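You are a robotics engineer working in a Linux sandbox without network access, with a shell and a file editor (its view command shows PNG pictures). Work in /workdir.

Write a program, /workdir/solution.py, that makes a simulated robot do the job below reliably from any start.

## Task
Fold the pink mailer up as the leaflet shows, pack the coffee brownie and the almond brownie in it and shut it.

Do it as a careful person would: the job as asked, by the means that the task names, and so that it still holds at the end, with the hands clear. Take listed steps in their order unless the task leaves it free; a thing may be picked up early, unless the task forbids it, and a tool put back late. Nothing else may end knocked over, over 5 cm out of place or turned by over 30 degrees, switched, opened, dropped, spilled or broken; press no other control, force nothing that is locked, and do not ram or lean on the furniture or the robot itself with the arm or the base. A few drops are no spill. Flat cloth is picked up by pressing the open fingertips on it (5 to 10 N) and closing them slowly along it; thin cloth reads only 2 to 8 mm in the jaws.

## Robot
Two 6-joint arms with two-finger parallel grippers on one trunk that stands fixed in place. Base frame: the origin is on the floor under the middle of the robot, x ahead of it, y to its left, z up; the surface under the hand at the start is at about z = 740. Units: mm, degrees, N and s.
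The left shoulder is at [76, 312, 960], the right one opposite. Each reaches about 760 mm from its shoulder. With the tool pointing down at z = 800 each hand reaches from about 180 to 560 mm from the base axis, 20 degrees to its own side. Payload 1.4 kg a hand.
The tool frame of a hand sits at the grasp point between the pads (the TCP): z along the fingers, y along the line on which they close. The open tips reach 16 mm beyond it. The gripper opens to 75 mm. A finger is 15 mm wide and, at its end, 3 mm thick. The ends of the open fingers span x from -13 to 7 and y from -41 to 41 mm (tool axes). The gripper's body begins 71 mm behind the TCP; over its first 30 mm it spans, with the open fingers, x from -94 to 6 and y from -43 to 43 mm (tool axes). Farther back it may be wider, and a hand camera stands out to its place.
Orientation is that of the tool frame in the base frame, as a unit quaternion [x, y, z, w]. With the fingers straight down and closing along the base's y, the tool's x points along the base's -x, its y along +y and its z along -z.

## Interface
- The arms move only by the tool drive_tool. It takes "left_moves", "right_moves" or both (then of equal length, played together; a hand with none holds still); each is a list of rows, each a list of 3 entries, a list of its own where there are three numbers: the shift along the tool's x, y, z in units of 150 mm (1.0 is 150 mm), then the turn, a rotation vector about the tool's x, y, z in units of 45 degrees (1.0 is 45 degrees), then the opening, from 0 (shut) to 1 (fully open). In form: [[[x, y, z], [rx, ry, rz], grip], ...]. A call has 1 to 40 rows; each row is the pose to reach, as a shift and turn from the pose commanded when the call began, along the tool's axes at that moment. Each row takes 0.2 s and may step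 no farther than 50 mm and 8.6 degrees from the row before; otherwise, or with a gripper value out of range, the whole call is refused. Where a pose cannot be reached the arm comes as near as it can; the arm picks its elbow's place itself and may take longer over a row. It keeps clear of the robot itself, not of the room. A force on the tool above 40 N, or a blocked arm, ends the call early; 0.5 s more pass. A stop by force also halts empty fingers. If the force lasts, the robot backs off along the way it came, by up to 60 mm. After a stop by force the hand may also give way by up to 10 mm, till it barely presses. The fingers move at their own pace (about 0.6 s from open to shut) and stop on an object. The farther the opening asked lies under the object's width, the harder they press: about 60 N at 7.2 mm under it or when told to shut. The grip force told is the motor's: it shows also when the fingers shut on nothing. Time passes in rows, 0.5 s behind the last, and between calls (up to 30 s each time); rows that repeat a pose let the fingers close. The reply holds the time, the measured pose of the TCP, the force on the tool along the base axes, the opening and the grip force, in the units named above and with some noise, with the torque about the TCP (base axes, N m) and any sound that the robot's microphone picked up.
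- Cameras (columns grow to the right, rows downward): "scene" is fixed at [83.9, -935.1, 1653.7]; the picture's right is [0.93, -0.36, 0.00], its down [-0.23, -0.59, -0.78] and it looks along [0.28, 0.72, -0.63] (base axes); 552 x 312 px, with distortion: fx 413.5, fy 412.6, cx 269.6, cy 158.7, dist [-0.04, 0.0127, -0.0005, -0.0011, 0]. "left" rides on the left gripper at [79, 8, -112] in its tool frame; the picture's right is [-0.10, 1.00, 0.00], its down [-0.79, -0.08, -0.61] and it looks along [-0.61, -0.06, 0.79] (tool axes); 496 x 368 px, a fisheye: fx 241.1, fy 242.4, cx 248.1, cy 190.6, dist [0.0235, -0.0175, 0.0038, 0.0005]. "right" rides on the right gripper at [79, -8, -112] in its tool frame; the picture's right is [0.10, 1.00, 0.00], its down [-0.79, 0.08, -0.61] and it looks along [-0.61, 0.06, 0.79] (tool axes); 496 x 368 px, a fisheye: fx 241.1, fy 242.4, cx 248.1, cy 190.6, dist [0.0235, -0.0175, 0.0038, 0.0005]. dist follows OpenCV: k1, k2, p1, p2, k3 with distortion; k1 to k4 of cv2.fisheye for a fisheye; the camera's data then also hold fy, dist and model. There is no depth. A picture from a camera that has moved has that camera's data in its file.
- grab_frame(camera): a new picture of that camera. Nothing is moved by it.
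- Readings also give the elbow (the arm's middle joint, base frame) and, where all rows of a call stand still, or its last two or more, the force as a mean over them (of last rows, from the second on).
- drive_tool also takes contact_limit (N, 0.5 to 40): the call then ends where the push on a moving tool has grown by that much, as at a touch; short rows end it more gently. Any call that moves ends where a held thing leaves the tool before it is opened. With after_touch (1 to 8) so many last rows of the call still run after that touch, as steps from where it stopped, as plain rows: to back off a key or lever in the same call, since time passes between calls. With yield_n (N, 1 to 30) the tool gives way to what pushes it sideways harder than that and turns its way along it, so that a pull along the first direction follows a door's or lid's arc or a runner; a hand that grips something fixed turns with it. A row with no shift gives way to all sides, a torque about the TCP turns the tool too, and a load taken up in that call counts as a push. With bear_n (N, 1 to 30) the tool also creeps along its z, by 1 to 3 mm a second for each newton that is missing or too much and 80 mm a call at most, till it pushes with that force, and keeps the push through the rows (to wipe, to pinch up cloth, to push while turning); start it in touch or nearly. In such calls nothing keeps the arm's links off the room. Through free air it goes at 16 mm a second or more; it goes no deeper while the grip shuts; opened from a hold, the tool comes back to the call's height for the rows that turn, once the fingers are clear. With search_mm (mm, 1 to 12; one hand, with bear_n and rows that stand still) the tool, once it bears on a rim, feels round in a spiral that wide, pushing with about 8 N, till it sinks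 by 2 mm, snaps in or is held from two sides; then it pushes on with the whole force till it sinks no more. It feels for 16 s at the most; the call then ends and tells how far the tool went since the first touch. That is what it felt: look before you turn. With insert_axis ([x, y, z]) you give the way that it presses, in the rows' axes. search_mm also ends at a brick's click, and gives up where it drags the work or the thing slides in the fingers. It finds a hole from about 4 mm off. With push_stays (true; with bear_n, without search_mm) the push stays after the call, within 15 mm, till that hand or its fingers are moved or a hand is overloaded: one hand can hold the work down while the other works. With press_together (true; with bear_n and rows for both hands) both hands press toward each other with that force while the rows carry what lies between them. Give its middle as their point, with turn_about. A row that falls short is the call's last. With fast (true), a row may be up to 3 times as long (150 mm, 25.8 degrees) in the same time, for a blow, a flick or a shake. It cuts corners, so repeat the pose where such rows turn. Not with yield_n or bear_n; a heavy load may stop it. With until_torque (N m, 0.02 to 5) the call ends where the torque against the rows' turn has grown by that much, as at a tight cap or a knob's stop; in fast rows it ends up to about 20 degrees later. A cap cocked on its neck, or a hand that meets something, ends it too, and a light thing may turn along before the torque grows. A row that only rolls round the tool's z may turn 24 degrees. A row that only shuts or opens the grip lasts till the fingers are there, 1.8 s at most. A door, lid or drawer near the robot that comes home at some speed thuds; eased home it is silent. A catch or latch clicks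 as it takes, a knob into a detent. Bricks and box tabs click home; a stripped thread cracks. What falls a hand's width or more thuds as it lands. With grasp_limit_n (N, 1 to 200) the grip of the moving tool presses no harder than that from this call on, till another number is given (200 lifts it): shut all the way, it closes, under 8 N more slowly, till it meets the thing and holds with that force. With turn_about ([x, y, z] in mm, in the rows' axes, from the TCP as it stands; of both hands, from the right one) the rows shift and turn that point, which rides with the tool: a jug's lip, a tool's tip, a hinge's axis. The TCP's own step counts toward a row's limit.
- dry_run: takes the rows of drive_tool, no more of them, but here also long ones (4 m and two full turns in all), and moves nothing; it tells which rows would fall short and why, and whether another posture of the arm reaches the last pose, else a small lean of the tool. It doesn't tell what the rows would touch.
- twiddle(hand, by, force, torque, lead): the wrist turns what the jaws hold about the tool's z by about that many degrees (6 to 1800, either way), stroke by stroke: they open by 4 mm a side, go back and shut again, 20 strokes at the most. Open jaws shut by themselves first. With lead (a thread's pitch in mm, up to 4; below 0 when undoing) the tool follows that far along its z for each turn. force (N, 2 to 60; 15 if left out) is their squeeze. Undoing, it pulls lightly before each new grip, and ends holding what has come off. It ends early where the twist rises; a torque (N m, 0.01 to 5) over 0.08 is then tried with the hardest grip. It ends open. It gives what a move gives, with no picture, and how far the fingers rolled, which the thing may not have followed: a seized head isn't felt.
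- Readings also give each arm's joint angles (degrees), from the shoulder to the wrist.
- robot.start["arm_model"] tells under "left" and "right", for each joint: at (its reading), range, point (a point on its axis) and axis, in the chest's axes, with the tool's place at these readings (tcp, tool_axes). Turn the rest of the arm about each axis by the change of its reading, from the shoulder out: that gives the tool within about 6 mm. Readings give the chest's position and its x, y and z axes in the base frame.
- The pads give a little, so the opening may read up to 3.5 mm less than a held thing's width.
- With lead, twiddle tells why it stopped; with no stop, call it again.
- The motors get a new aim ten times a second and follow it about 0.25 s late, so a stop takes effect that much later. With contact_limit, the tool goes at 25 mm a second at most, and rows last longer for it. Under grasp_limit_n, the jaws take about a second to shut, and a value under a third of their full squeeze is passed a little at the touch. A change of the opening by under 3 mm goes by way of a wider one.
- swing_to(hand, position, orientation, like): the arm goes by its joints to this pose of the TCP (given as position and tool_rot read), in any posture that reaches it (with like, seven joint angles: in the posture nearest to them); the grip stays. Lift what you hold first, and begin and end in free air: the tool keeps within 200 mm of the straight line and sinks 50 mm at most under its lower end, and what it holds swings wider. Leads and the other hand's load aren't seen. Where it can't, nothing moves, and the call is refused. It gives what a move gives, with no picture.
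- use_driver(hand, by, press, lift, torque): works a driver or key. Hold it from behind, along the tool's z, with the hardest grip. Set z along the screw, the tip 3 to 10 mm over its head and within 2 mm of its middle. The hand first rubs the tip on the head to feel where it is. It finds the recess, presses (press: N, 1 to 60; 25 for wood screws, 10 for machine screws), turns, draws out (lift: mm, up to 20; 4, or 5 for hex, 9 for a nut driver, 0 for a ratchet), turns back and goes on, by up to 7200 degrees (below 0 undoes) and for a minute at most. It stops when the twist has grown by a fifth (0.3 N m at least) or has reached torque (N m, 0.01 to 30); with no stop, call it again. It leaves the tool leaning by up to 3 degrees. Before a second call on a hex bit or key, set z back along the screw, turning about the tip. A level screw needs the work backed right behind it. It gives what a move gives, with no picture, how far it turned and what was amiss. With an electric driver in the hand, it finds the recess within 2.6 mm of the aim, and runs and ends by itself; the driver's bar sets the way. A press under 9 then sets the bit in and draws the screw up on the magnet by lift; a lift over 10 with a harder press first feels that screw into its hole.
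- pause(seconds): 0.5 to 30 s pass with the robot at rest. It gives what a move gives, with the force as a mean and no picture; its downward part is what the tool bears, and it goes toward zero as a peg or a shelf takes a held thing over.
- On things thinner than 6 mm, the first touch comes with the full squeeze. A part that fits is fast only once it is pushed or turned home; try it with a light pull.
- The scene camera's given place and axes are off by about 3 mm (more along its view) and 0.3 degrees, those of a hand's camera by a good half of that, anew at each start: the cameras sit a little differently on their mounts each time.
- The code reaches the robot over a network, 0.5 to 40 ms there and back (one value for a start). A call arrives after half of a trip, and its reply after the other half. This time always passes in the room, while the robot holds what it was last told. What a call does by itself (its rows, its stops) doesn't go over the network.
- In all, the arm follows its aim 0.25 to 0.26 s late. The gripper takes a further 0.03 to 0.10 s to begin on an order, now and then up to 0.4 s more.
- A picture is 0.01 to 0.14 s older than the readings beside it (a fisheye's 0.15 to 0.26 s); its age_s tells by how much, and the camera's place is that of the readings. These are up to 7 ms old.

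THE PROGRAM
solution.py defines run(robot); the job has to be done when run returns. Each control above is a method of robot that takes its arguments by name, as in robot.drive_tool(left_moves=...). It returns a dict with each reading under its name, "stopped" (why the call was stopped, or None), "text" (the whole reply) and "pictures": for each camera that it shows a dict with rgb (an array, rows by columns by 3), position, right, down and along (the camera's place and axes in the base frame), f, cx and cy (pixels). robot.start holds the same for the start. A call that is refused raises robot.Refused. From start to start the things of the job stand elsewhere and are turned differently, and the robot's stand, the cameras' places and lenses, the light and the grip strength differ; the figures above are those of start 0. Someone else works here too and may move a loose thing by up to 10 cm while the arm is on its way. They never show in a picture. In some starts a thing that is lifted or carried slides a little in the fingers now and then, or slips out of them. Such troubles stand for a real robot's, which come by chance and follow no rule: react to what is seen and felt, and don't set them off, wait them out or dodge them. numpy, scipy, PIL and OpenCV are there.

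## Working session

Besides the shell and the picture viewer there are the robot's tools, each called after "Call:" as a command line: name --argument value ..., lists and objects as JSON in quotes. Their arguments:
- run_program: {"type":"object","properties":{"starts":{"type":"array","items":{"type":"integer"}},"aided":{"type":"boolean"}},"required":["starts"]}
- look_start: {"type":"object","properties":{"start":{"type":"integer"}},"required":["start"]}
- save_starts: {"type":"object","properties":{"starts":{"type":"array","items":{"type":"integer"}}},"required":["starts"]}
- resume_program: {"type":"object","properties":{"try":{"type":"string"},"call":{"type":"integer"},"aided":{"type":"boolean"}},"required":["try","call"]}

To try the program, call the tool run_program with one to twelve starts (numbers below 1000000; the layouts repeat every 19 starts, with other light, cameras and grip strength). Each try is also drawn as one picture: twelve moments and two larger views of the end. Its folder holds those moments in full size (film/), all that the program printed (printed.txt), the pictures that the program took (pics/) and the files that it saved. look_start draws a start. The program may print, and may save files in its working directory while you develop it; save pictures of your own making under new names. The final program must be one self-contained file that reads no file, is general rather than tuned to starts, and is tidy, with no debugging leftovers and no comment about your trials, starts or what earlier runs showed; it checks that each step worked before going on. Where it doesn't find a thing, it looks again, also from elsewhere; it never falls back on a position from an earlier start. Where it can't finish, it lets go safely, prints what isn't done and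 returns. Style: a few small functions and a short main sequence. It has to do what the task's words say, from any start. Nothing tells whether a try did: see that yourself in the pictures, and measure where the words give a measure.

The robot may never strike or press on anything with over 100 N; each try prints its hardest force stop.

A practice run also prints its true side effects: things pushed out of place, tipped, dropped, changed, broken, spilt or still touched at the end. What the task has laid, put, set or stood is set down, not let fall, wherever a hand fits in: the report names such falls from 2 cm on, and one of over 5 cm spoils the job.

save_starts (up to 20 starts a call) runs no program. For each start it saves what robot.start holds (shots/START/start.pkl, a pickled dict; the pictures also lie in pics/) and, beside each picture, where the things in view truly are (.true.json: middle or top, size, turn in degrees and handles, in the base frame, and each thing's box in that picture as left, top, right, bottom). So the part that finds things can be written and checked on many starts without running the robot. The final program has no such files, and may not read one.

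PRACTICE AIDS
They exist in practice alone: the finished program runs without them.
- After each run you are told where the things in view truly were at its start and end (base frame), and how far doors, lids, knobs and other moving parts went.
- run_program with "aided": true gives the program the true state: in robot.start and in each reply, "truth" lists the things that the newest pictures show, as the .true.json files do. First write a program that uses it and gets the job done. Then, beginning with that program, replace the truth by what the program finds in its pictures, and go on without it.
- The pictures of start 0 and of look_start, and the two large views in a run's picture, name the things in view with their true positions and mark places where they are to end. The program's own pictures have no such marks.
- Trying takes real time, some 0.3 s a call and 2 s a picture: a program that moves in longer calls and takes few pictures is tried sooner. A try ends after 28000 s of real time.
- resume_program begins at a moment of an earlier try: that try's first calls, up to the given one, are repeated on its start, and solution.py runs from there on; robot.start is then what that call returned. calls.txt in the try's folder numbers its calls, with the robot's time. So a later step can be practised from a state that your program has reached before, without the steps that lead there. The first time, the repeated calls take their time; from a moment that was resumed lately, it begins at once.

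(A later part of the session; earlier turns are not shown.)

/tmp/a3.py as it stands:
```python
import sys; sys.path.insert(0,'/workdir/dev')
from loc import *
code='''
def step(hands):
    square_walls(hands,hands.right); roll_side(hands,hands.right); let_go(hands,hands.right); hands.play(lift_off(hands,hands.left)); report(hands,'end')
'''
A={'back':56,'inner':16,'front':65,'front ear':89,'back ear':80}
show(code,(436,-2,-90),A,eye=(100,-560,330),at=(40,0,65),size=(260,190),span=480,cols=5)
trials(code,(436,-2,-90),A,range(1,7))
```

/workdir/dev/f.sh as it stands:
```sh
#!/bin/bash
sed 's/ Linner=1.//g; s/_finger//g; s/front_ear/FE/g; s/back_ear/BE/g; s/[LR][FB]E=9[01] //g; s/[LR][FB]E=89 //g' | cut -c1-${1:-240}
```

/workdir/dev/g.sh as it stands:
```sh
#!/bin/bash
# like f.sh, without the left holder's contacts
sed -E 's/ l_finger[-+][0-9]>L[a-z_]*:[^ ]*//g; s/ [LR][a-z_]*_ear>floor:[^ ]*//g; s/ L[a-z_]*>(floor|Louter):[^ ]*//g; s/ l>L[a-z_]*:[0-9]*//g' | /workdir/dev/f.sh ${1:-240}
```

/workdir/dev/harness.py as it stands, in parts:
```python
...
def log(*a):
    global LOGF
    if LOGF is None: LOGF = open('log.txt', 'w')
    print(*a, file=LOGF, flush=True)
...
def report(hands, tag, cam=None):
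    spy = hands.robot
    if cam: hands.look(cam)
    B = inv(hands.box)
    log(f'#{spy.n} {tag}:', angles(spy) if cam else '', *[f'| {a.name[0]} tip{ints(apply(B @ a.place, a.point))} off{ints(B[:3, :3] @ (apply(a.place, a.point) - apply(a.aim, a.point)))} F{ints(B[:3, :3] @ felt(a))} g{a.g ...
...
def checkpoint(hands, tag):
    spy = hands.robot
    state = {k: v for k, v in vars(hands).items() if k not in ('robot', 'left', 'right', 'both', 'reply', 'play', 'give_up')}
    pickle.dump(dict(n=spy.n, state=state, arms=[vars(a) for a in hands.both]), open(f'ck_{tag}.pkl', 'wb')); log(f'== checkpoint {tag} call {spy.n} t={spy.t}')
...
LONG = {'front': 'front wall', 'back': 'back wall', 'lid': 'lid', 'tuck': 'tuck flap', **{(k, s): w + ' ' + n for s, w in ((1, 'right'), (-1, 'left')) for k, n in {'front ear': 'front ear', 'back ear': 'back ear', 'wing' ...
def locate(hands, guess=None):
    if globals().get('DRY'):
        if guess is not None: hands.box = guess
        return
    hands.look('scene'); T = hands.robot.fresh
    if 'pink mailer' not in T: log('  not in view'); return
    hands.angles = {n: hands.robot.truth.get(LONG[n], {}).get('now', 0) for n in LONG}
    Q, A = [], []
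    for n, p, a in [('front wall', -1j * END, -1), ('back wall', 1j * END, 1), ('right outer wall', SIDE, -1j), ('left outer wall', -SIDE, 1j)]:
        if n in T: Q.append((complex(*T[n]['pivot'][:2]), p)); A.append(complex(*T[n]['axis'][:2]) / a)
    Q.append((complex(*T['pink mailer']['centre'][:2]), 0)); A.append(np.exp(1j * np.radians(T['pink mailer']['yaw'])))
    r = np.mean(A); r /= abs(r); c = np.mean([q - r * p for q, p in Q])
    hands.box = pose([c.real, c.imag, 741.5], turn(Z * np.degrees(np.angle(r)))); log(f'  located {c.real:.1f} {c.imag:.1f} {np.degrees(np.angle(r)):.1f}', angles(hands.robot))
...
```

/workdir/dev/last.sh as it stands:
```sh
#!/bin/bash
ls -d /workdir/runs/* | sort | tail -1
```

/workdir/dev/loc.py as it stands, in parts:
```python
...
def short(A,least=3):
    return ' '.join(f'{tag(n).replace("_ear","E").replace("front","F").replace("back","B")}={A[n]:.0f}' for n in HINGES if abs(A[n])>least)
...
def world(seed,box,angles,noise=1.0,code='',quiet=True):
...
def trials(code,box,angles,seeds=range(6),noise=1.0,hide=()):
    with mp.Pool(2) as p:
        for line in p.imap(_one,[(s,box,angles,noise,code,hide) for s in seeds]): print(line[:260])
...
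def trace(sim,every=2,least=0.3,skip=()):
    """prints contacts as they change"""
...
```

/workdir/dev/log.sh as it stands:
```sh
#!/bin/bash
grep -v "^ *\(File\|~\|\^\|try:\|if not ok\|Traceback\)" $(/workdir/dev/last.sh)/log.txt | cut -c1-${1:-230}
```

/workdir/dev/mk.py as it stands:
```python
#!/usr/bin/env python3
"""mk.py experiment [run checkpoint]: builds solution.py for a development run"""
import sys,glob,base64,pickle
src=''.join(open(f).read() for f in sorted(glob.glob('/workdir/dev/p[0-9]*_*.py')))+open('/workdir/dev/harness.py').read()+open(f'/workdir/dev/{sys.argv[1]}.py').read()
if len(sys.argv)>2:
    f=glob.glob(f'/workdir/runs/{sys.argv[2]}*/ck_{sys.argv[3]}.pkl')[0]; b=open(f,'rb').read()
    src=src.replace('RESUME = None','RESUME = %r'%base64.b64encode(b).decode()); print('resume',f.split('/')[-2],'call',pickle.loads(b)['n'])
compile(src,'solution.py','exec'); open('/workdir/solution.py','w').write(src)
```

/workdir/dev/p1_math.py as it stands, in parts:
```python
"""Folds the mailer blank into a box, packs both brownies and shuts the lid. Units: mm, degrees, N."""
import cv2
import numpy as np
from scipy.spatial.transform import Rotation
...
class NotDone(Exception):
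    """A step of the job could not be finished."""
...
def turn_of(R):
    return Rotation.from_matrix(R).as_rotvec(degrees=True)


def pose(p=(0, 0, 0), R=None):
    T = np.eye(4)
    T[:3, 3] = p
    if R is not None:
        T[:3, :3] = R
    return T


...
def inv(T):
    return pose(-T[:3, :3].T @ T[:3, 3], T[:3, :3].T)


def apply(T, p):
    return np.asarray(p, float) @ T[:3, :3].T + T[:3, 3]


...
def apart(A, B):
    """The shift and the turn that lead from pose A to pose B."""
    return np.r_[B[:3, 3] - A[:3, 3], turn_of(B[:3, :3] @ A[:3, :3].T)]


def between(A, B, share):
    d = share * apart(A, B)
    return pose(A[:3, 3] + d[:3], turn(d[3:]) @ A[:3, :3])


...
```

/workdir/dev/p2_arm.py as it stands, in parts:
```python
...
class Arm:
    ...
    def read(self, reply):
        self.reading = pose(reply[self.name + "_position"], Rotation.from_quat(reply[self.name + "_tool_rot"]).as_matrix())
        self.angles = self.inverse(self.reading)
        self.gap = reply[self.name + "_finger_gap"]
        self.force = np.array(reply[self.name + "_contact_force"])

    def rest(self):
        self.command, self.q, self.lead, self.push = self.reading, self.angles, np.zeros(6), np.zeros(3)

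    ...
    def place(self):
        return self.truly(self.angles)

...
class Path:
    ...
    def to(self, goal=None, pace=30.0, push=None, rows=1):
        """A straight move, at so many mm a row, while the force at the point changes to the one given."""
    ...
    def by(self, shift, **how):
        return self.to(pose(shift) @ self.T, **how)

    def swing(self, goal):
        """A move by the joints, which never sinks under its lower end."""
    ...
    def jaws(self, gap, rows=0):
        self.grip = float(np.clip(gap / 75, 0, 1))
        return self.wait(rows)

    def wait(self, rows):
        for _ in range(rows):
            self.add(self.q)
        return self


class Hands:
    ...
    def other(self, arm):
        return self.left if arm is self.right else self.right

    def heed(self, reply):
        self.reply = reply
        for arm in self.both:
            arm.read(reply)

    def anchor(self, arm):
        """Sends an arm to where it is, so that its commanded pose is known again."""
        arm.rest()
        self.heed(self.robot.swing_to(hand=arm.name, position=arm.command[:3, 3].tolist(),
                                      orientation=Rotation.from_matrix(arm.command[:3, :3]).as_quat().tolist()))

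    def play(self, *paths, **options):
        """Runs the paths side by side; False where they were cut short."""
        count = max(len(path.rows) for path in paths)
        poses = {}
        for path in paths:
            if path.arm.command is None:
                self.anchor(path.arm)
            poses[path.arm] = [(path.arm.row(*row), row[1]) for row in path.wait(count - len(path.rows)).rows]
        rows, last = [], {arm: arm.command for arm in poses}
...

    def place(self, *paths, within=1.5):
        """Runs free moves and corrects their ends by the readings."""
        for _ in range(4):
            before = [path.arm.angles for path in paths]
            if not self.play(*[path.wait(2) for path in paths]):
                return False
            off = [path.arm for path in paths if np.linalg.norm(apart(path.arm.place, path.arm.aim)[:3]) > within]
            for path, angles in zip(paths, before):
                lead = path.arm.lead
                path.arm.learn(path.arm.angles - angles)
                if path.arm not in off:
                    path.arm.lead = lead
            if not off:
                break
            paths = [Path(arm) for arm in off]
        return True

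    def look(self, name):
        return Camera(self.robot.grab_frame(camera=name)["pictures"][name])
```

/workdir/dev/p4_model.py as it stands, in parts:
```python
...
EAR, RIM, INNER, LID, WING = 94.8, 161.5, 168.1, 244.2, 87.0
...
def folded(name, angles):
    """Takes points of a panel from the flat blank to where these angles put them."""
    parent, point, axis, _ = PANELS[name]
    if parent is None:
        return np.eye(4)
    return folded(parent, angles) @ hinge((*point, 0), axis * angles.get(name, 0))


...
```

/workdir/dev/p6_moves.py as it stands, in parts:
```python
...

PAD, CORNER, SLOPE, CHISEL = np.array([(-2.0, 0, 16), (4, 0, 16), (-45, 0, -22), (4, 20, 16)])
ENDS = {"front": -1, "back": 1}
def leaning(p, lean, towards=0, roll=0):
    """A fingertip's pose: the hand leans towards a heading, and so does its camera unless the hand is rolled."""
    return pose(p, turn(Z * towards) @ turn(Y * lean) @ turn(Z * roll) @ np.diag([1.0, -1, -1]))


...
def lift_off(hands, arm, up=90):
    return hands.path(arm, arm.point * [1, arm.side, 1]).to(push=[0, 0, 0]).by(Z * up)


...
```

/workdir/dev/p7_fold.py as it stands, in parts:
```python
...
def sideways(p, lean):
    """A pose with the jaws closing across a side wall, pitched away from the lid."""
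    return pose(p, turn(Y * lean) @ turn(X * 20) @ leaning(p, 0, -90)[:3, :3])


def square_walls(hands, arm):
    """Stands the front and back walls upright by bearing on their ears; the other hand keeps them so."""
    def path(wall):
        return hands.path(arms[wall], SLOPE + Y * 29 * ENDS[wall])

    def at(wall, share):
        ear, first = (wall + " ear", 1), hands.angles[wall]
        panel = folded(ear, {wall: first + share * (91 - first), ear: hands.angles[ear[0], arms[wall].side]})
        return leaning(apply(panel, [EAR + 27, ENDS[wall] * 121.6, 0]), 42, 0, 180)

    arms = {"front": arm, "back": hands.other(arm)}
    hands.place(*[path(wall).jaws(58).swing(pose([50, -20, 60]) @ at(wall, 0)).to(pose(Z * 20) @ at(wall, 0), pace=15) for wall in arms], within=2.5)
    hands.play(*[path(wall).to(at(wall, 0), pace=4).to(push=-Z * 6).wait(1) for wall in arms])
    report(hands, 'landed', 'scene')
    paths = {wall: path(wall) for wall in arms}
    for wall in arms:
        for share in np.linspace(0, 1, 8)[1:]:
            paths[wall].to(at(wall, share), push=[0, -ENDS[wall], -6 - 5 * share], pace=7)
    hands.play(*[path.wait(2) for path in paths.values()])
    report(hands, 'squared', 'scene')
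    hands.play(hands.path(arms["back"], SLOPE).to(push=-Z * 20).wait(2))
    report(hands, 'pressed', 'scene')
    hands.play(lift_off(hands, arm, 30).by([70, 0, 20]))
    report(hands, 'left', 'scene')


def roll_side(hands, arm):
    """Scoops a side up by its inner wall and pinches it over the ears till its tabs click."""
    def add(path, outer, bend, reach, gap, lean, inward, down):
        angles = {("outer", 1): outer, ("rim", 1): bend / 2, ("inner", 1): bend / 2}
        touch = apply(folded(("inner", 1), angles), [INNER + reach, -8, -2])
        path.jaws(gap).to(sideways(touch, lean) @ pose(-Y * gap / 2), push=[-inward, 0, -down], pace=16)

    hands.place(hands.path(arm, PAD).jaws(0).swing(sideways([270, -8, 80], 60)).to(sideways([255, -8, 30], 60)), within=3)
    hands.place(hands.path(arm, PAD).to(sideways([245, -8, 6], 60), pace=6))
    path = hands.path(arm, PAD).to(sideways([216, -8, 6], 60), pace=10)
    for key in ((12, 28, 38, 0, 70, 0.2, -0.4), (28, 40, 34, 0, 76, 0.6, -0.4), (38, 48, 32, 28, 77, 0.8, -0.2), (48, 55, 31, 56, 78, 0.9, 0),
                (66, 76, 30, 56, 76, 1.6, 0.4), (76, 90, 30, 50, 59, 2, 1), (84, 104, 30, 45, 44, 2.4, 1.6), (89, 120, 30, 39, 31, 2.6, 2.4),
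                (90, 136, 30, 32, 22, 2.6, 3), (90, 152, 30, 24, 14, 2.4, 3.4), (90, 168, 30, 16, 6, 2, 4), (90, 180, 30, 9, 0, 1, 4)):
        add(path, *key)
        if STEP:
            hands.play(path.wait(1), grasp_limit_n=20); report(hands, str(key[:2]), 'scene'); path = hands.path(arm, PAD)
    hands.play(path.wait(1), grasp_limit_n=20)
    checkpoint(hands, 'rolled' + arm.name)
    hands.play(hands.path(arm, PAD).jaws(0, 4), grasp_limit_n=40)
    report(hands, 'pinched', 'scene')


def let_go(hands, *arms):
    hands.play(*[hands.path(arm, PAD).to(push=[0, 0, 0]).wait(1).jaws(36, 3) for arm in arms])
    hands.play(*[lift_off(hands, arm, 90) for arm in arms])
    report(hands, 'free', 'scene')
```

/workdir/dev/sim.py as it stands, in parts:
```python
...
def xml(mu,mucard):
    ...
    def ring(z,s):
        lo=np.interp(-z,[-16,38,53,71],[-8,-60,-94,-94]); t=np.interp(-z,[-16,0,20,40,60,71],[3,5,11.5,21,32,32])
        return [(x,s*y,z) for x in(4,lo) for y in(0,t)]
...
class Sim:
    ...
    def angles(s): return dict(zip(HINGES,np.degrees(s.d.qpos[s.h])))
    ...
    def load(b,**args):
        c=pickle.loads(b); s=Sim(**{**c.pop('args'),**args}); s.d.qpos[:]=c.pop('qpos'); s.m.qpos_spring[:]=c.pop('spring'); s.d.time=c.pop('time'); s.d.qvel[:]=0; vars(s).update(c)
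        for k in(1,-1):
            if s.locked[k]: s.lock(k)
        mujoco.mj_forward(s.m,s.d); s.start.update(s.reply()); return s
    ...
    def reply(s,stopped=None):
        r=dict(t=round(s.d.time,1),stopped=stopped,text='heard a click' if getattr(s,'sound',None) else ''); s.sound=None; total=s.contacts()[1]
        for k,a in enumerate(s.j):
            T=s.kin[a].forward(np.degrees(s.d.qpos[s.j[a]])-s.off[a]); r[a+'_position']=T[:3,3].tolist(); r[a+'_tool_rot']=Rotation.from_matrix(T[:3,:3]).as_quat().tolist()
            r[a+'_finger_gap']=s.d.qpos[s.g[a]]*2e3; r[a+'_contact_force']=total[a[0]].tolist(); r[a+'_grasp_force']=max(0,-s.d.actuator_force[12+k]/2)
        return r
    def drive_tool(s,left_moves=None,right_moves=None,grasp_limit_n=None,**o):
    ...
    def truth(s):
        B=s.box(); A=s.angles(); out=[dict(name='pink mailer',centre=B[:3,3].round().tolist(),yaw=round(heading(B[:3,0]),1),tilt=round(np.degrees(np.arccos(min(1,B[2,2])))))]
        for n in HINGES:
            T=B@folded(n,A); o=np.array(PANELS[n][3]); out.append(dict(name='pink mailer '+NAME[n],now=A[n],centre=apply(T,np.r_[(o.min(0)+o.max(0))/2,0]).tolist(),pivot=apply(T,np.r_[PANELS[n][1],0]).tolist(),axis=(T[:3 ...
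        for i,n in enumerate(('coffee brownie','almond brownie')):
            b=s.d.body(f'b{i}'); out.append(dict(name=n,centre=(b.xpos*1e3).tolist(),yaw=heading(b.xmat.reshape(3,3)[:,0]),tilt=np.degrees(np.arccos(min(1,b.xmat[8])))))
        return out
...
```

```bash
cd /workdir; python3 - <<'EOF'
s=open('dev/harness.py').read()
s=s.replace("hands.angles = {n: hands.robot.truth.get(LONG[n], {}).get('now', 0) for n in LONG}","hands.angles = {n: hands.robot.truth.get(LONG[n], {}).get('now', getattr(hands, 'angles', {}).get(n, 0)) for n in LONG}")
open('dev/harness.py','w').write(s)
import pickle,glob,sys
sys.path.insert(0,'dev')
ck=pickle.load(open(glob.glob('runs/024*/ck_ears.pkl')[0],'rb')); print(ck['state']['angles'])
EOF
python3 dev/mk.py e18 024 ears
```

```text
{'front': 63.8, 'back': 57.2, 'lid': -10.9, 'tuck': -1.3, ('front ear', 1): 88.0, ('back ear', 1): 79.6, ('wing', 1): 1.1, ('outer', 1): -0.0, ('rim', 1): 0.7, ('inner', 1): 16.6, ('front ear', -1): 90.9, ('back ear', -1): 80.0, ('wing', -1): 0.0, ('outer', -1): 0.0, ('rim', -1): 0.8, ('inner', -1): 15.7}
resume 024_start17 call 199
```

Call:
resume_program --try "024_start17" --call 199 --aided true

```text
start 17: the program ran to its end; ended at 474 s after 53 calls; force stops 0; side effects: none; picture: runs/026_start17/film.png
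truly, at the start (base frame, mm): pink mailer middle [384.0, -31.0, 741.0], turned -90.0 degrees; coffee brownie middle [540.0, 257.0, 750.0], turned 69.0 degrees; pink mailer inside top [388.0, -31.0, 743.0], turned -90.0 degrees; almond brownie middle [364.0, -406.0, 750.0], turned -140.0 degrees; pink mailer right front ear middle [293.0, -154.0, 741.0], turned to -0.0 degrees (shut 90.0, open 0.0); pink mailer right outer wall middle [385.0, -161.0, 741.0], turned to 0.0 degrees (shut 90.0, open 0.0); pink mailer right wall top middle [385.0, -196.0, 741.0], turned to 0.0 degrees (shut 90.0, open 0.0); pink mailer right inner wall middle [385.0, -231.0, 741.0], turned to 0.0 degrees (shut 90.0, open 0.0); pink mailer front wall middle [291.0, -32.0, 741.0], turned to 0.0 degrees (shut 90.0, open 0.0); pink mailer right back ear middle [476.0, -153.0, 741.0], turned to 0.0 degrees (shut 90.0, open 0.0); pink mailer back wall middle [477.0, -31.0, 741.0], turned to -0.0 degrees (shut 90.0, open 0.0); pink mailer left front ear middle [291.0, 90.0, 741.0], turned to -0.0 degrees (shut 90.0, open 0.0); pink mailer left outer wall middle [383.0, 99.0, 741.0], turned to 0.0 degrees (shut 90.0, open 0.0); pink mailer right lid wing middle [570.0, -141.0, 741.0], turned to 0.0 degrees (shut 90.0, open 0.0); pink mailer left inner wall middle [382.0, 168.0, 741.0], turned to 0.0 degrees (shut 90.0, open 0.0); pink mailer lid middle [568.0, -30.0, 741.0], turned to -0.0 degrees (shut 90.0, open 0.0)
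truly, at the end (base frame, mm): pink mailer middle [435.0, 2.0, 741.0], turned -90.0 degrees; coffee brownie middle [540.0, 257.0, 750.0], turned 69.0 degrees; pink mailer inside top [439.0, 2.0, 743.0], turned -90.0 degrees; almond brownie middle [364.0, -406.0, 750.0], turned -140.0 degrees; pink mailer right inner wall middle [436.0, -110.0, 813.0], turned to 60.8 degrees (shut 90.0, open 0.0); pink mailer right wall top middle [436.0, -137.0, 794.0], turned to 38.4 degrees (shut 90.0, open 0.0); pink mailer right front ear middle [393.0, -95.0, 778.0], turned to 87.8 degrees (shut 90.0, open 0.0); pink mailer lid middle [535.0, 2.0, 858.0], turned to -10.8 degrees (shut 90.0, open 0.0); pink mailer left lid wing middle [535.0, 112.0, 858.0], turned to 0.0 degrees (shut 90.0, open 0.0); pink mailer right lid wing middle [536.0, -108.0, 859.0], turned to 1.1 degrees (shut 90.0, open 0.0); pink mailer right outer wall middle [436.0, -117.0, 766.0], turned to 50.6 degrees (shut 90.0, open 0.0); pink mailer right back ear middle [478.0, -98.0, 777.0], turned to 79.7 degrees (shut 90.0, open 0.0); pink mailer left back ear middle [477.0, 104.0, 777.0], turned to 73.7 degrees (shut 90.0, open 0.0); pink mailer left front ear middle [392.0, 100.0, 778.0], turned to 83.0 degrees (shut 90.0, open 0.0); pink mailer tuck flap middle [572.0, 2.0, 937.0], turned to -1.2 degrees (shut 90.0, open 0.0); pink mailer back wall middle [504.0, 2.0, 772.0], turned to 76.8 degrees (shut 90.0, open 0.0)
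truly, parts that move: pink mailer right front ear turns from 90 (shut) to 0 (open) degrees: -0 at the start, -0 to 90 on the way, 87.8 at the end; pink mailer right outer wall turns from 90 (shut) to 0 (open) degrees: 0 at the start, 0 to 90.4 on the way, 50.6 at the end; pink mailer right wall top turns from 90 (shut) to 0 (open) degrees: 0 at the start, 0 to 71.1 on the way, 38.4 at the end; pink mailer right inner wall turns from 90 (shut) to 0 (open) degrees: 0 at the start, 0 to 110.2 on the way, 60.8 at the end; pink mailer front wall turns from 90 (shut) to 0 (open) degrees: 0 at the start, 0 to 92.2 on the way, 87.3 at the end; pink mailer right back ear turns from 90 (shut) to 0 (open) degrees: 0 at the start, 0 to 90 on the way, 79.7 at the end; pink mailer back wall turns from 90 (shut) to 0 (open) degrees: -0 at the start, -0 to 92.2 on the way, 76.8 at the end; pink mailer left front ear turns from 90 (shut) to 0 (open) degrees: -0 at the start, -0 to 101.4 on the way, 83 at the end
```

```bash
cd /workdir; dev/log.sh 260
```

```text
  located 437.1 -2.7 -88.9 F=64 Lbe=80 Lfe=91 Liw=16 Rbe=80 Rfe=88 Riw=17 box=437,-3,-89,0
#206 landed: B=56 Lid=-11 | l tip(-103,72,58) off(-3,1,-7) F(0,-1,-4) g58/0N | r tip(99,-69,58) off(3,-5,-8) F(0,0,-3) g58/0N
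#208 squared: B=92 F=92 Lbe=76 Rfe=86 | l tip(-105,33,55) off(-6,-1,-5) F(1,-1,-10) g58/0N | r tip(100,-38,55) off(6,-3,-5) F(-2,1,-10) g58/1N
#210 pressed:  | l tip(-106,4,54) off(-6,-1,-6) F(1,0,-19) g58/0N | r tip(100,-38,55) off(6,-3,-5) F(-2,1,-10) g58/1N
#212 left:  | l tip(-106,4,54) off(-6,-1,-6) F(1,0,-19) g58/0N | r tip(169,-31,108) off(5,4,-1) F(-2,-1,0) g58/0N
== checkpoint square call 214 t=438.9
#221 (12, 28): Riw=31 Row=7 Rwt=7 | l tip(-105,4,54) off(-6,-1,-6) F(1,0,-19) g58/3N | r tip(199,-5,36) off(3,3,-2) F(-1,-1,1) g0/38N
#223 (28, 40): B=90 Lbe=82 Lfe=96 Low=3 Riw=38 Row=19 Rwt=11 box=437,-3,-89,3 | l tip(-106,5,54) off(-7,0,-6) F(2,0,-19) g58/3N | r tip(176,-7,63) off(3,1,-2) F(-2,0,1) g0/37N
#225 (38, 48): Rbe=85 Rfe=88 Riw=35 Row=41 Rwt=9 box=438,-3,-89,1 | r tip(160,-7,65) off(1,1,1) F(-1,0,0) g28/0N
#227 (48, 55): Low=1 Rbe=87 Riw=38 Row=53 box=438,-3,-89,0 | r tip(144,-7,61) off(1,1,5) F(-1,0,-1) g56/1N
#229 (66, 76): Rbe=89 Riw=36 Row=79 | r tip(104,-6,66) off(-2,2,9) F(-1,0,-2) g56/0N
#231 (76, 90): Rfe=90 Riw=41 Row=90 Rwt=13 | r tip(91,-5,65) off(-3,2,10) F(-2,0,-3) g50/1N
#233 (84, 104): Riw=51 Rwt=35 | r tip(85,-5,58) off(-1,3,9) F(-4,1,-5) g43/3N
#235 (89, 120): Riw=58 Rwt=51 box=438,-2,-89,0 | r tip(83,-5,52) off(0,3,8) F(-5,1,-7) g38/3N
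  #236 STOPPED stopped in row 3 (right hand): the held thing left the tool; the commanded pose is now the measured one
#237 (90, 136): Riw=63 Rwt=57 | l tip(-101,6,55) off(0,0,0) F(0,0,0) g58/0N | r tip(84,-4,49) off(0,0,0) F(0,0,0) g35/1N
#239 (90, 152): B=86 F=89 Lbe=80 Lfe=101 Riw=81 Rwt=68 box=438,9,-88,0 | l tip(-101,6,56) off(0,0,0) F(0,0,0) g58/0N | r tip(77,-3,43) off(-11,4,7) F(-1,0,-5) g23/2N
#241 (90, 168): Lfe=92 Riw=98 Rwt=71 box=438,11,-89,0 | l tip(-100,6,56) off(0,0,1) F(0,0,0) g58/0N | r tip(79,-5,36) off(-12,3,2) F(0,0,-3) g15/2N
#243 (90, 180): Riw=104 | l tip(-101,6,56) off(0,0,1) F(0,0,0) g58/0N | r tip(80,-5,35) off(-14,3,2) F(1,0,-4) g11/23N
== checkpoint rolledright call 244 t=467.0
#246 pinched: Lfe=90 Riw=110 box=438,10,-89,0 | l tip(-100,6,56) off(1,0,1) F(0,0,0) g58/0N | r tip(83,-5,35) off(-11,3,2) F(1,0,-4) g9/38N
#250 free: B=84 F=87 Lbe=74 Lfe=84 Rbe=82 Rfe=88 Riw=61 Rwt=38 box=435,2,-90,0 | l tip(-100,6,57) off(1,0,1) F(0,0,0) g58/0N | r tip(88,-4,129) off(-5,4,6) F(1,0,-2) g36/0N
  located 435.3 1.6 -89.6 B=77 Rbe=80 Row=51
== checkpoint sideR call 252 t=473.5
wall 134 sim 473.5
```

```bash
cd /workdir/dev
python3 - <<'EOF'
s=open('p2_arm.py').read()
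a=s.index('    def play(self'); b=s.index('    def place(self, *paths')
s=s[:a]+'''    def send(self, rows, **options):
        """Drives through the first of these poses in one call; gives the ones that are left."""
        arms, steps = list(rows[0]), []
        last = {arm: arm.command for arm in arms}
        for row in rows:
            n = int((np.linalg.norm([apart(last[arm], row[arm][0]).reshape(2, 3) for arm in arms], axis=2) / [47, 7]).max()) + 1
            steps += [{arm: (between(last[arm], row[arm][0], k / n), row[arm][1]) for arm in arms} for k in range(1, n + 1)]
            last = {arm: row[arm][0] for arm in arms}
        moves, count = {arm.name + "_moves": [] for arm in arms}, 0
        while count < min(40, len(steps)) and all(not m or np.linalg.norm(m[-1][1]) < 2.3 for m in moves.values()):
            for arm, (T, grip) in steps[count].items():
                D = inv(arm.command) @ T
                moves[arm.name + "_moves"].append([(D[:3, 3] / 150).tolist(), (turn_of(D[:3, :3]) / 45).tolist(), grip])
            count += 1
        self.heed(self.robot.drive_tool(**moves, **options))
        unheld = re.search(r"row (\\d+).*left the tool", self.reply["stopped"] or "")
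        if unheld:
            idle = {arm: (arm.command, arm.grip) for arm in self.both if arm.command is not None}
            for arm in self.both:
                arm.command = arm.reading
            return [{**idle, **row} for row in steps[min(int(unheld[1]), len(steps) - 1):]]
        for arm in arms:
            arm.command = steps[count - 1][arm][0]
        return steps[count:]

    def play(self, *paths, **options):
        """Runs the paths side by side; False where a force cut them short."""
        count = max(len(path.rows) for path in paths)
        for path in paths:
            if path.arm.command is None:
                self.anchor(path.arm)
            path.wait(count - len(path.rows))
        rows = [{path.arm: (path.arm.row(*path.rows[i]), path.rows[i][1]) for path in paths} for i in range(count)]
        while rows:
            rows = self.send(rows, **options)
            if self.reply["stopped"] and "left the tool" not in self.reply["stopped"]:
                for arm in self.both:
                    arm.rest()
                return False
            if "out of reach" in self.reply["text"]:
                for path in paths:
                    path.arm.command = None
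                raise NotDone("an arm could not follow its path")
        return True

'''+s[b:]
open('p2_arm.py','w').write(s)
s=open('p1_math.py').read()
s=s.replace('import cv2\n','import re\n\nimport cv2\n')
open('p1_math.py','w').write(s)
s=open('p6_moves.py').read()
s=s.replace("(-45, 0, -22)","(-41, 0, -26)")
open('p6_moves.py','w').write(s)
s=open('sim.py').read()
s=s.replace("lo=np.interp(-z,[-16,38,53,71],[-8,-60,-94,-94])","lo=np.interp(-z,[-16,0,20,38,71],[-8,-18,-35,-53,-90])")
open('sim.py','w').write(s)
s=open('p7_fold.py').read()
s=s.replace("""    report(hands, 'left', 'scene')
""","""    hands.play(hands.path(arms["back"], SLOPE).jaws(64, 3))
    report(hands, 'left', 'scene')
""")
open('p7_fold.py','w').write(s)
EOF
python3 /tmp/a3.py 2>&1 | ./g.sh 200 | sed -n '4p;10,30p'
```

```text
left: F=86 B=81 RBE=80 Rinner=16 LBE=76 Lwing=-5 ||
(76, 90): F=89 B=79 lid=6 RBE=92 Router=90 Rrim=28 Rinner=29 LBE=71 Lwing=-5 | r off[-5  0  8] g50 || RBE>Rrim:0.3@95,40,65 r+0>Rinner:2.5@75,-15,84
(84, 104): F=90 B=79 lid=6 RBE=94 Router=90 Rrim=47 Rinner=38 LBE=71 Lwing=-5 | r off[-1  0  7] g45 || RFE>Router:2.4@96,-62,62 RBE>Rrim:2.8@94,40,65 r-0>Router:2.3@99,-13,39 r+0>Rinner:3.1@68,-14,71
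(89, 120): F=90 B=79 lid=6 RBE=96 Router=91 Rrim=55 Rinner=53 LBE=71 Lwing=-5 | r off[1 1 8] g39 || RFE>Router:3.6@96,-62,62 RBE>Rrim:7.6@93,40,65 RBE>Rinner:6.1@90,40,65 r-0>Router:3.9@99,-13,39 r+0>
(90, 136): F=90 B=79 lid=7 RBE=94 Router=91 Rrim=48 Rinner=79 LBE=71 Lwing=-5 | r off[1 1 8] g32 || RFE>Router:2.4@96,-62,62 RBE>Rrim:31.6@94,40,65 RBE>Rinner:15.2@91,40,65 r-0>Router:5.1@99,-13,39 r+
(90, 152): F=89 B=80 lid=7 RBE=92 Router=90 Rrim=40 Rinner=101 LBE=70 Lwing=-5 | r off[ 0  2 10] g25 || RFE>Router:0.4@96,-29,60 RBE>Rrim:76.3@95,39,64 RBE>Rinner:44.7@92,39,64 r-0>Router:9.4@99,-13,4
(90, 168): F=88 B=80 lid=6 Router=89 Rrim=41 Rinner=108 LBE=69 Lwing=-5 | r off[-1  2 12] g21 || RBE>Router:2.6@97,5,13 RBE>Rrim:167.3@97,39,64 RBE>Rinner:120.7@94,39,64 r-0>Router:20.9@100,-13,43 r+0
(90, 180): F=88 B=81 lid=5 Router=89 Rrim=42 Rinner=109 LBE=68 Lwing=-5 | r off[-3  2 13] g20 || RBE>Router:3.7@97,4,13 RBE>Rrim:208.6@97,38,64 RBE>Rinner:130.4@94,38,64 r-0>Router:21.0@100,-13,44 r+0
pinched: F=88 B=81 lid=4 Router=90 Rrim=40 Rinner=116 LBE=67 Lwing=-5 | r off[-2  3 13] g18 || RBE>Router:6.0@97,4,12 RBE>Rrim:142.3@97,38,64 RBE>Rinner:197.3@94,38,64 r-0>Router:30.1@100,-13,44 r-1>R
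free: F=88 B=81 lid=4 RBE=80 Router=44 Rrim=25 Rinner=61 LFE=88 LBE=65 Lwing=-4 ||
end: F=74 B=72 lid=3 RBE=80 Router=44 Rrim=25 Rinner=61 LBE=68 Lwing=-4 || 
F=74 B=72 lid=3 RBE=80 Router=44 Rrim=25 Rinner=61 LBE=68 Lwing=-4 | moved 1,2,-0   t44  | r>RFE:11 l>LBE:13 l>Lwing:1 r>RBE:11 l>LFE:15 r>Rinner:36 r>Router:30
1: F=73 B=68 RBE=78 Router=43 Rrim=34 Rinner=56 LBE=75 Lwing=-3 | moved 1,1,-0   t37  | l>LBE:16 r>RFE:11 l>LFE:10 r>Rinner:25 r>Router:31
2: F=74 B=71 RBE=83 Router=45 Rrim=26 Rinner=62 LBE=66 Lwing=-5 | moved 1,2,-0   t38  | r>RFE:10 l>LBE:13 r>RBE:12 l>LFE:15 r>Rinner:39 r>Router:39
3: F=87 B=86 Router=90 Rrim=90 Rinner=90 LBE=75 Lwing=-4 | moved 0,2,1 LOCK  t38  | l>LBE:13 r>RFE:10 r>RBE:12 l>LFE:15 r>Rinner:22 r>Router:31
4: F=74 B=68 lid=-4 RBE=81 Router=44 Rrim=35 Rinner=58 LBE=80 Lwing=-5 | moved 1,1,-0   t37  | l>LBE:16 r>RFE:11 l>Lwing:1 l>LFE:10 r>Rinner:28 r>Router:31
5: F=74 B=72 lid=5 RBE=80 Router=45 Rrim=25 Rinner=61 LBE=71 Lwing=-4 | moved 1,2,-0   t37 limit0 | r>RFE:15 l>LBE:12 l>LFE:15 r>Rinner:38 r>Router:41
6: F=73 B=71 lid=3 RBE=81 Router=44 Rrim=25 Rinner=61 LBE=70 Lwing=-5 | moved 1,2,-0   t36  | r>RFE:11 l>LBE:13 r>RBE:11 l>LFE:15 r>Rinner:36 r>Router:29
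```

```bash
cd /workdir/dev; cat > /tmp/a4.py <<'EOF'
import sys; sys.path.insert(0,'/workdir/dev')
from loc import *
code='''
def step(hands): square_walls(hands,hands.right)
'''
sim,G,hands=world(0,(436,-2,-90),{'back':56,'inner':16,'front':65,'front ear':89,'back ear':80},code=code)
trace(sim,2)
G['step'](hands)
EOF
python3 /tmp/a4.py | ./f.sh 220 | sed 's/Rinner=1. //' | head -30
```

```text
  t0.2 F=65 B=56 RBE=80 LBE=80 | 
  t8.2 F=65 B=56 RBE=80 LBE=80 | r-2>RFE:3.5@94,-64,65 l-2>LBE:2.7@-98,73,65
  t8.6 F=65 B=55 RBE=80 LBE=80 | r-2>RFE:6.5@94,-64,65 l-2>LBE:5.2@-98,74,65
  t9.2 F=67 B=57 RBE=80 LBE=79 | r-2>RFE:6.2@93,-62,65 l-2>LBE:6.5@-99,73,65
  t9.6 F=80 B=71 RBE=80 LBE=77 | r-2>RFE:6.4@93,-47,64 l-2>LBE:9.0@-99,56,65
  t9.8 F=85 B=79 RBE=80 LBE=77 | r-2>RFE:8.1@93,-56,62 l-3>Lwing:0.6@-131,80,97 l-2>LBE:10.0@-99,47,64
  t10.0 F=86 B=84 RBE=80 LBE=77 Lwing=-5 | r-2>RFE:9.3@93,-55,62 l-2>LBE:9.8@-96,54,62
  t10.2 F=86 B=85 RBE=81 LBE=77 Lwing=-5 | r-2>RFE:6.1@93,-54,62 r+2>RBE:6.7@99,34,62 l-2>LBE:10.2@-96,53,62
  t10.4 F=86 B=86 RBE=84 LBE=77 Lwing=-5 | r-2>RFE:4.1@93,-41,62 l+2>LFE:6.5@-96,-31,61 r+2>RBE:11.2@97,33,62 l-2>LBE:4.7@-98,46,62
  t10.8 F=86 B=86 RBE=86 LBE=77 Lwing=-5 | r-2>RFE:5.7@93,-48,62 l+2>LFE:5.0@-96,-31,61 r+2>RBE:7.6@96,33,62 l-2>LBE:7.0@-98,46,62
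  t11.4 F=86 B=86 RBE=86 LBE=77 Lwing=-5 | r-2>RFE:5.1@93,-48,62 l+2>LFE:7.4@-96,-31,61 r+2>RBE:7.8@96,33,62 l-2>LBE:6.9@-99,40,62
  t11.8 F=86 B=86 RBE=86 LBE=77 Lwing=-5 | r-2>RFE:4.3@93,-54,62 l+2>LFE:8.6@-96,-31,61 r+2>RBE:8.3@96,33,62 l-2>LBE:10.2@-99,40,62
  t12.2 F=86 B=86 RBE=86 LBE=77 Lwing=-5 | r-2>RFE:4.2@93,-54,62 l+2>LFE:8.7@-96,-31,61 r+2>RBE:8.2@96,33,62 l-2>LBE:12.3@-99,40,62
  t12.4 F=86 B=86 RBE=86 LBE=77 Lwing=-5 | r-2>RFE:4.3@93,-54,62 l+2>LFE:8.7@-96,-31,61 l-3>Lwing:0.4@-99,71,126 r+2>RBE:8.2@96,33,62 l-2>LBE:12.4@-99,40,62
  t12.8 F=86 B=85 RBE=86 LBE=77 Lwing=-5 | r-2>RFE:4.3@93,-54,62 l+2>LFE:8.3@-96,-30,61 l-3>Lwing:0.4@-99,71,126 r+2>RBE:8.1@96,33,62 l-2>LBE:13.0@-99,40,62
  t13.2 F=87 B=85 RBE=86 LBE=77 Lwing=-5 | r-2>RFE:0.9@93,-54,62 l+2>LFE:8.2@-96,-30,61 l-3>Lwing:0.4@-99,71,126 r+2>RBE:6.0@96,33,62 l-2>LBE:13.0@-99,40,62
  t13.4 F=87 B=85 RBE=86 LBE=77 Lwing=-5 | l+2>LFE:8.1@-96,-30,61 l-3>Lwing:0.4@-98,71,126 r+2>RBE:4.3@96,33,62 l-2>LBE:12.9@-99,40,62
  t13.6 F=87 B=85 RBE=85 LBE=77 Lwing=-5 | l+2>LFE:8.2@-96,-30,61 l-3>Lwing:0.4@-98,71,126 l-2>LBE:12.5@-99,40,62
  t14.0 F=87 B=85 RBE=81 LBE=77 Lwing=-5 | l+2>LFE:8.4@-96,-30,61 l-3>Lwing:0.4@-99,71,126 l-2>LBE:12.7@-99,40,62
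  t14.4 F=87 B=85 RBE=80 LBE=77 Lwing=-5 | l+2>LFE:8.4@-96,-30,61 l-3>Lwing:0.4@-99,71,126 l-2>LBE:12.7@-99,40,62
  t15.0 F=85 B=81 RBE=80 LBE=77 Lwing=-5 | l+2>LFE:9.9@-96,-32,61 l-2>LBE:10.7@-100,45,63
  t15.4 F=85 B=81 RBE=80 LBE=76 Lwing=-5 | l+2>LFE:10.1@-96,-32,61 l-2>LBE:10.5@-100,45,63
```

```bash
cd /workdir/dev; python3 - <<'EOF'
s=open('p7_fold.py').read()
a=s.index('def square_walls'); b=s.index('def roll_side')
s=s[:a]+'''def square_walls(hands, arm):
    """Stands the front and back walls upright by bearing on their ears; the other hand keeps them so."""
    def path(wall):
        return hands.path(arms[wall], SLOPE + Y * (31 if wall == "back" else 10))

    def at(wall, share):
        ear, first = (wall + " ear", 1), hands.angles[wall]
        panel = folded(ear, {wall: first + share * (94 - first), ear: hands.angles[ear[0], arms[wall].side]})
        return leaning(apply(panel, [EAR + 30, ENDS[wall] * 121.4, 0]), 42, 0, 180)

    holder = hands.other(arm)
    arms = {"front": arm, "back": holder}
    hands.place(*[path(wall).jaws(62 * (wall == "back")).swing(pose([50, -20, 60]) @ at(wall, 0)).to(pose(Z * 20) @ at(wall, 0), pace=15)
                  for wall in arms], within=2.5)
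    hands.play(*[path(wall).to(at(wall, 0), pace=4).to(push=-Z * 6).wait(1) for wall in arms])
    report(hands, 'landed', 'scene')
    paths = {"front": path("front"), "back": path("back").wait(3)}
    for wall in arms:
        for share in np.linspace(0, 1, 8)[1:]:
            paths[wall].to(at(wall, share), push=[0, -1.5 * ENDS[wall], -6 - 5 * share], pace=7)
    hands.play(*[path.wait(2) for path in paths.values()])
    report(hands, 'squared', 'scene')
    hands.play(hands.path(holder, SLOPE).to(push=-Z * 20).wait(2))
    hands.play(lift_off(hands, arm, 30).by([70, 0, 20]), hands.path(holder, SLOPE).wait(4).jaws(48, 3))
    report(hands, 'pressed', 'scene')
    hands.play(hands.path(holder, SLOPE).jaws(54, 3))
    report(hands, 'eased', 'scene')


'''+s[b:]
open('p7_fold.py','w').write(s)
EOF
cat > /tmp/a4.py <<'EOF'
import sys; sys.path.insert(0,'/workdir/dev')
from loc import *
code='''
def step(hands):
    global report
    sim.note=''
    def report(h,t,c=None): A=sim.angles(); sim.note+=f"{t[:3]} {A['front']:.1f}/{A['back']:.1f} "
    square_walls(hands,hands.right)
'''
trials(code,(436,-2,-90),{'back':56,'inner':16,'front':65,'front ear':89,'back ear':80},range(10))
EOF
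python3 /tmp/a4.py | ./f.sh 220
```

```text
0: lan 66.7/55.4 squ 92.3/92.3 pre 92.3/92.3 eas 89.3/90.1 F=89 B=90 lid=-4 RFE=88 RBE=80 Rinner=15 LFE=92 LBE=79 Lwing=-3 | moved 0,1,-0   t17 limit0 | l>LBE:12 r>RFE:14 l>LFE:14
1: lan 68.3/54.9 squ 92.3/92.3 pre 92.3/92.3 eas 88.0/91.1 F=88 B=91 RFE=88 RBE=78 Rinner=17 LBE=78 | moved 0,1,-0   t16  | r>RFE:13 l>LBE:12 l>LFE:16
2: lan 65.9/52.8 squ 92.2/92.3 pre 92.3/92.3 eas 89.6/89.6 F=90 B=90 lid=-4 RFE=88 RBE=82 Rinner=16 LFE=94 LBE=76 Lwing=-4 | moved 0,0,-0   t16 limit1 | r>RFE:14 l>LBE:12 l>LFE:14
3: lan 63.4/55.6 squ 92.3/92.3 pre 92.3/92.3 eas 88.4/91.1 F=88 B=91 lid=-5 RBE=78 Rinner=15 LFE=94 LBE=78 | moved 0,1,-0   t17 limit1 | r>RFE:7 l>LBE:10 r>front:15 l>LFE:14
4: lan 66.0/55.5 squ 92.3/92.3 pre 92.3/92.3 eas 88.7/91.0 F=89 B=91 lid=-6 RFE=87 RBE=80 Rinner=16 LFE=92 LBE=81 | moved 0,1,-0   t17  | l>LBE:11 r>RFE:13 l>Lwing:1 l>LFE:14
5: lan 64.1/55.4 squ 92.3/92.3 pre 92.3/92.4 eas 88.9/90.8 F=89 B=91 lid=-6 RFE=88 RBE=79 Rinner=15 LBE=81 | moved 0,1,-0   t16 limit0 | l>LBE:12 r>RFE:14 l>LFE:13
6: lan 68.1/53.0 squ 92.3/92.3 pre 92.3/92.3 eas 89.3/90.2 F=89 B=90 lid=-4 RBE=81 Rinner=18 LFE=93 LBE=80 Lwing=-4 | moved 0,1,-0   t15 limit0 | r>RFE:7 l>LBE:11 r>front:15 l>Lwing:1 l>Lfront_ea
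7: lan 64.7/54.3 squ 92.3/92.3 pre 92.3/92.3 eas 89.2/90.3 F=89 B=90 lid=-5 RBE=80 Rinner=17 LFE=92 LBE=80 | moved 0,1,-0   t17 limit0 | r>RFE:14 l>LBE:11 l>LFE:14
8: lan 65.1/54.2 squ 92.3/92.3 pre 92.3/92.3 eas 88.2/90.7 F=88 B=91 RBE=83 Rinner=18 LFE=92 LBE=75 | moved 1,2,-0   t17  | r>RFE:14 l>LBE:11 l>LFE:33
9: lan 67.0/57.5 squ 92.3/92.3 pre 92.3/92.3 eas 89.5/90.0 F=90 B=90 lid=-5 RFE=88 RBE=81 Rinner=16 LFE=92 LBE=82 Lwing=-4 | moved 0,1,-0   t16 limit0 | l>LBE:16 r>RFE:14 l>Lwing:2 l>LFE:13
```

```bash
cd /workdir/dev; python3 - <<'EOF'
s=open('p7_fold.py').read()
s=s.replace("""    hands.play(hands.path(holder, SLOPE).jaws(54, 3))
    report(hands, 'eased', 'scene')
""","")
a=s.index('def roll_side'); b=s.index('def let_go')
s=s[:a]+'''ROLL = ((12, 28, 38, 0, 70, 0.2, -0.4), (28, 40, 34, 0, 76, 0.6, -0.4), (38, 48, 32, 28, 77, 0.8, -0.2), (48, 55, 31, 56, 78, 0.9, 0),
        (66, 76, 30, 56, 76, 1.6, 0.4), (76, 90, 30, 50, 59, 2, 1), (84, 104, 30, 45, 44, 2.4, 1.6), (89, 120, 30, 39, 31, 2.6, 2.4),
        (90, 136, 30, 32, 22, 2.6, 3), (90, 152, 30, 24, 14, 2.4, 3.4), (90, 168, 30, 16, 6, 2, 4), (90, 180, 30, 9, 0, 1, 4))


def roll(path, keys):
    for outer, bend, reach, gap, lean, inward, down in keys:
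        angles = {("outer", 1): outer, ("rim", 1): bend / 2, ("inner", 1): bend / 2}
        touch = apply(folded(("inner", 1), angles), [INNER + reach, -8, -2])
        path.jaws(gap).to(sideways(touch, lean) @ pose(-Y * gap / 2), push=[-inward, 0, -down], pace=16)
    return path


def roll_side(hands, arm):
    """Scoops a side up by its inner wall and pinches it over the ears till its tabs click."""
    hands.place(hands.path(arm, PAD).jaws(0).swing(sideways([270, -8, 80], 60)).to(sideways([255, -8, 30], 60)), within=3)
    hands.place(hands.path(arm, PAD).to(sideways([245, -8, 6], 60), pace=6))
    hands.play(roll(hands.path(arm, PAD).to(sideways([216, -8, 6], 60), pace=10), ROLL).wait(2), grasp_limit_n=20)
    report(hands, 'rolled', 'scene')
    checkpoint(hands, 'rolled' + arm.name)


'''+s[b:]
open('p7_fold.py','w').write(s)
EOF
cat > e18.py <<'EOF'
STEP = 1
def need(ok):
    if not ok: raise NotDone('step failed')
def now(hands): log('   ', {k: hands.robot.fresh.get(k, {}).get('now') for k in ('front wall', 'back wall', 'right outer wall', 'right wall top', 'right inner wall')})
def experiment(hands):
    L, R = hands.both; locate(hands)
    square_walls(hands, R); now(hands)
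    checkpoint(hands, 'square')
    need(min(hands.robot.truth[n]['now'] for n in ('front wall', 'back wall')) > 83)
    roll_side(hands, R); now(hands); hands.look('right')
    for gap in (52, 56, 60, 50):
        if hands.robot.truth['right wall top']['now'] > 85: break
        hands.play(roll(hands.path(R, PAD), ROLL[-2:-6:-1]).wait(1))
        hands.play(hands.path(L, SLOPE).jaws(gap, 3)); report(hands, f'eased {gap}', 'scene'); now(hands)
        hands.play(roll(hands.path(R, PAD), ROLL[-4:]).wait(2)); report(hands, 'again', 'scene'); now(hands)
    hands.play(hands.path(R, PAD).jaws(0, 4), grasp_limit_n=40); report(hands, 'pinched', 'scene'); now(hands)
    checkpoint(hands, 'pinched')
    let_go(hands, R); hands.play(lift_off(hands, L)); locate(hands); now(hands)
    checkpoint(hands, 'sideR')
EOF
cd ..; python3 dev/mk.py e18 024 ears
```

```text
resume 024_start17 call 199
```

Call:
resume_program --try "024_start17" --call 199 --aided true

```text
start 17: the program ran to its end; ended at 488 s after 46 calls; force stops 0; side effects: none; picture: runs/027_start17/film.png
truly, at the start (base frame, mm): pink mailer middle [384.0, -31.0, 741.0], turned -90.0 degrees; coffee brownie middle [540.0, 257.0, 750.0], turned 69.0 degrees; pink mailer inside top [388.0, -31.0, 743.0], turned -90.0 degrees; almond brownie middle [364.0, -406.0, 750.0], turned -140.0 degrees; pink mailer right front ear middle [293.0, -154.0, 741.0], turned to -0.0 degrees (shut 90.0, open 0.0); pink mailer right outer wall middle [385.0, -161.0, 741.0], turned to 0.0 degrees (shut 90.0, open 0.0); pink mailer right wall top middle [385.0, -196.0, 741.0], turned to 0.0 degrees (shut 90.0, open 0.0); pink mailer right inner wall middle [385.0, -231.0, 741.0], turned to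 0.0 degrees (shut 90.0, open 0.0); pink mailer front wall middle [291.0, -32.0, 741.0], turned to 0.0 degrees (shut 90.0, open 0.0); pink mailer right back ear middle [476.0, -153.0, 741.0], turned to 0.0 degrees (shut 90.0, open 0.0); pink mailer back wall middle [477.0, -31.0, 741.0], turned to -0.0 degrees (shut 90.0, open 0.0); pink mailer left front ear middle [291.0, 90.0, 741.0], turned to -0.0 degrees (shut 90.0, open 0.0); pink mailer left outer wall middle [383.0, 99.0, 741.0], turned to 0.0 degrees (shut 90.0, open 0.0); pink mailer right lid wing middle [570.0, -141.0, 741.0], turned to 0.0 degrees (shut 90.0, open 0.0); pink mailer left inner wall middle [382.0, 168.0, 741.0], turned to 0.0 degrees (shut 90.0, open 0.0); pink mailer lid middle [568.0, -30.0, 741.0], turned to -0.0 degrees (shut 90.0, open 0.0)
truly, at the end (base frame, mm): pink mailer middle [437.0, -2.0, 741.0], turned -89.0 degrees; coffee brownie middle [540.0, 257.0, 750.0], turned 69.0 degrees; pink mailer inside top [441.0, -2.0, 743.0], turned -89.0 degrees; almond brownie middle [364.0, -406.0, 750.0], turned -140.0 degrees; pink mailer right inner wall middle [439.0, -113.0, 811.0], turned to 70.8 degrees (shut 90.0, open 0.0); pink mailer right wall top middle [440.0, -141.0, 794.0], turned to 32.6 degrees (shut 90.0, open 0.0); pink mailer right front ear middle [397.0, -99.0, 778.0], turned to 87.9 degrees (shut 90.0, open 0.0); pink mailer right lid wing middle [540.0, -111.0, 858.0], turned to 1.1 degrees (shut 90.0, open 0.0); pink mailer lid middle [538.0, -1.0, 857.0], turned to -11.0 degrees (shut 90.0, open 0.0); pink mailer right back ear middle [481.0, -101.0, 777.0], turned to 79.7 degrees (shut 90.0, open 0.0); pink mailer right outer wall middle [440.0, -121.0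, 766.0], turned to 50.9 degrees (shut 90.0, open 0.0); pink mailer left lid wing middle [536.0, 110.0, 858.0], turned to 0.0 degrees (shut 90.0, open 0.0); pink mailer left front ear middle [393.0, 91.0, 778.0], turned to 91.0 degrees (shut 90.0, open 0.0); pink mailer left back ear middle [478.0, 98.0, 777.0], turned to 80.1 degrees (shut 90.0, open 0.0); pink mailer tuck flap middle [575.0, 0.0, 937.0], turned to -1.2 degrees (shut 90.0, open 0.0); pink mailer front wall middle [368.0, -4.0, 772.0], turned to 75.4 degrees (shut 90.0, open 0.0)
truly, parts that move: pink mailer right front ear turns from 90 (shut) to 0 (open) degrees: -0 at the start, -0 to 90.1 on the way, 87.9 at the end; pink mailer right outer wall turns from 90 (shut) to 0 (open) degrees: 0 at the start, 0 to 90.5 on the way, 50.9 at the end; pink mailer right wall top turns from 90 (shut) to 0 (open) degrees: 0 at the start, 0 to 64.7 on the way, 32.6 at the end; pink mailer right inner wall turns from 90 (shut) to 0 (open) degrees: 0 at the start, 0 to 123.4 on the way, 70.8 at the end; pink mailer front wall turns from 90 (shut) to 0 (open) degrees: 0 at the start, 0 to 92.2 on the way, 75.4 at the end; pink mailer right back ear turns from 90 (shut) to 0 (open) degrees: 0 at the start, 0 to 90 on the way, 79.7 at the end; pink mailer back wall turns from 90 (shut) to 0 (open) degrees: -0 at the start, -0 to 92.2 on the way, 76.7 at the end; pink mailer left front ear turns from 90 (shut) to 0 (open) degrees: -0 at the start, -0 to 100.7 on the way, 91 at the end
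```

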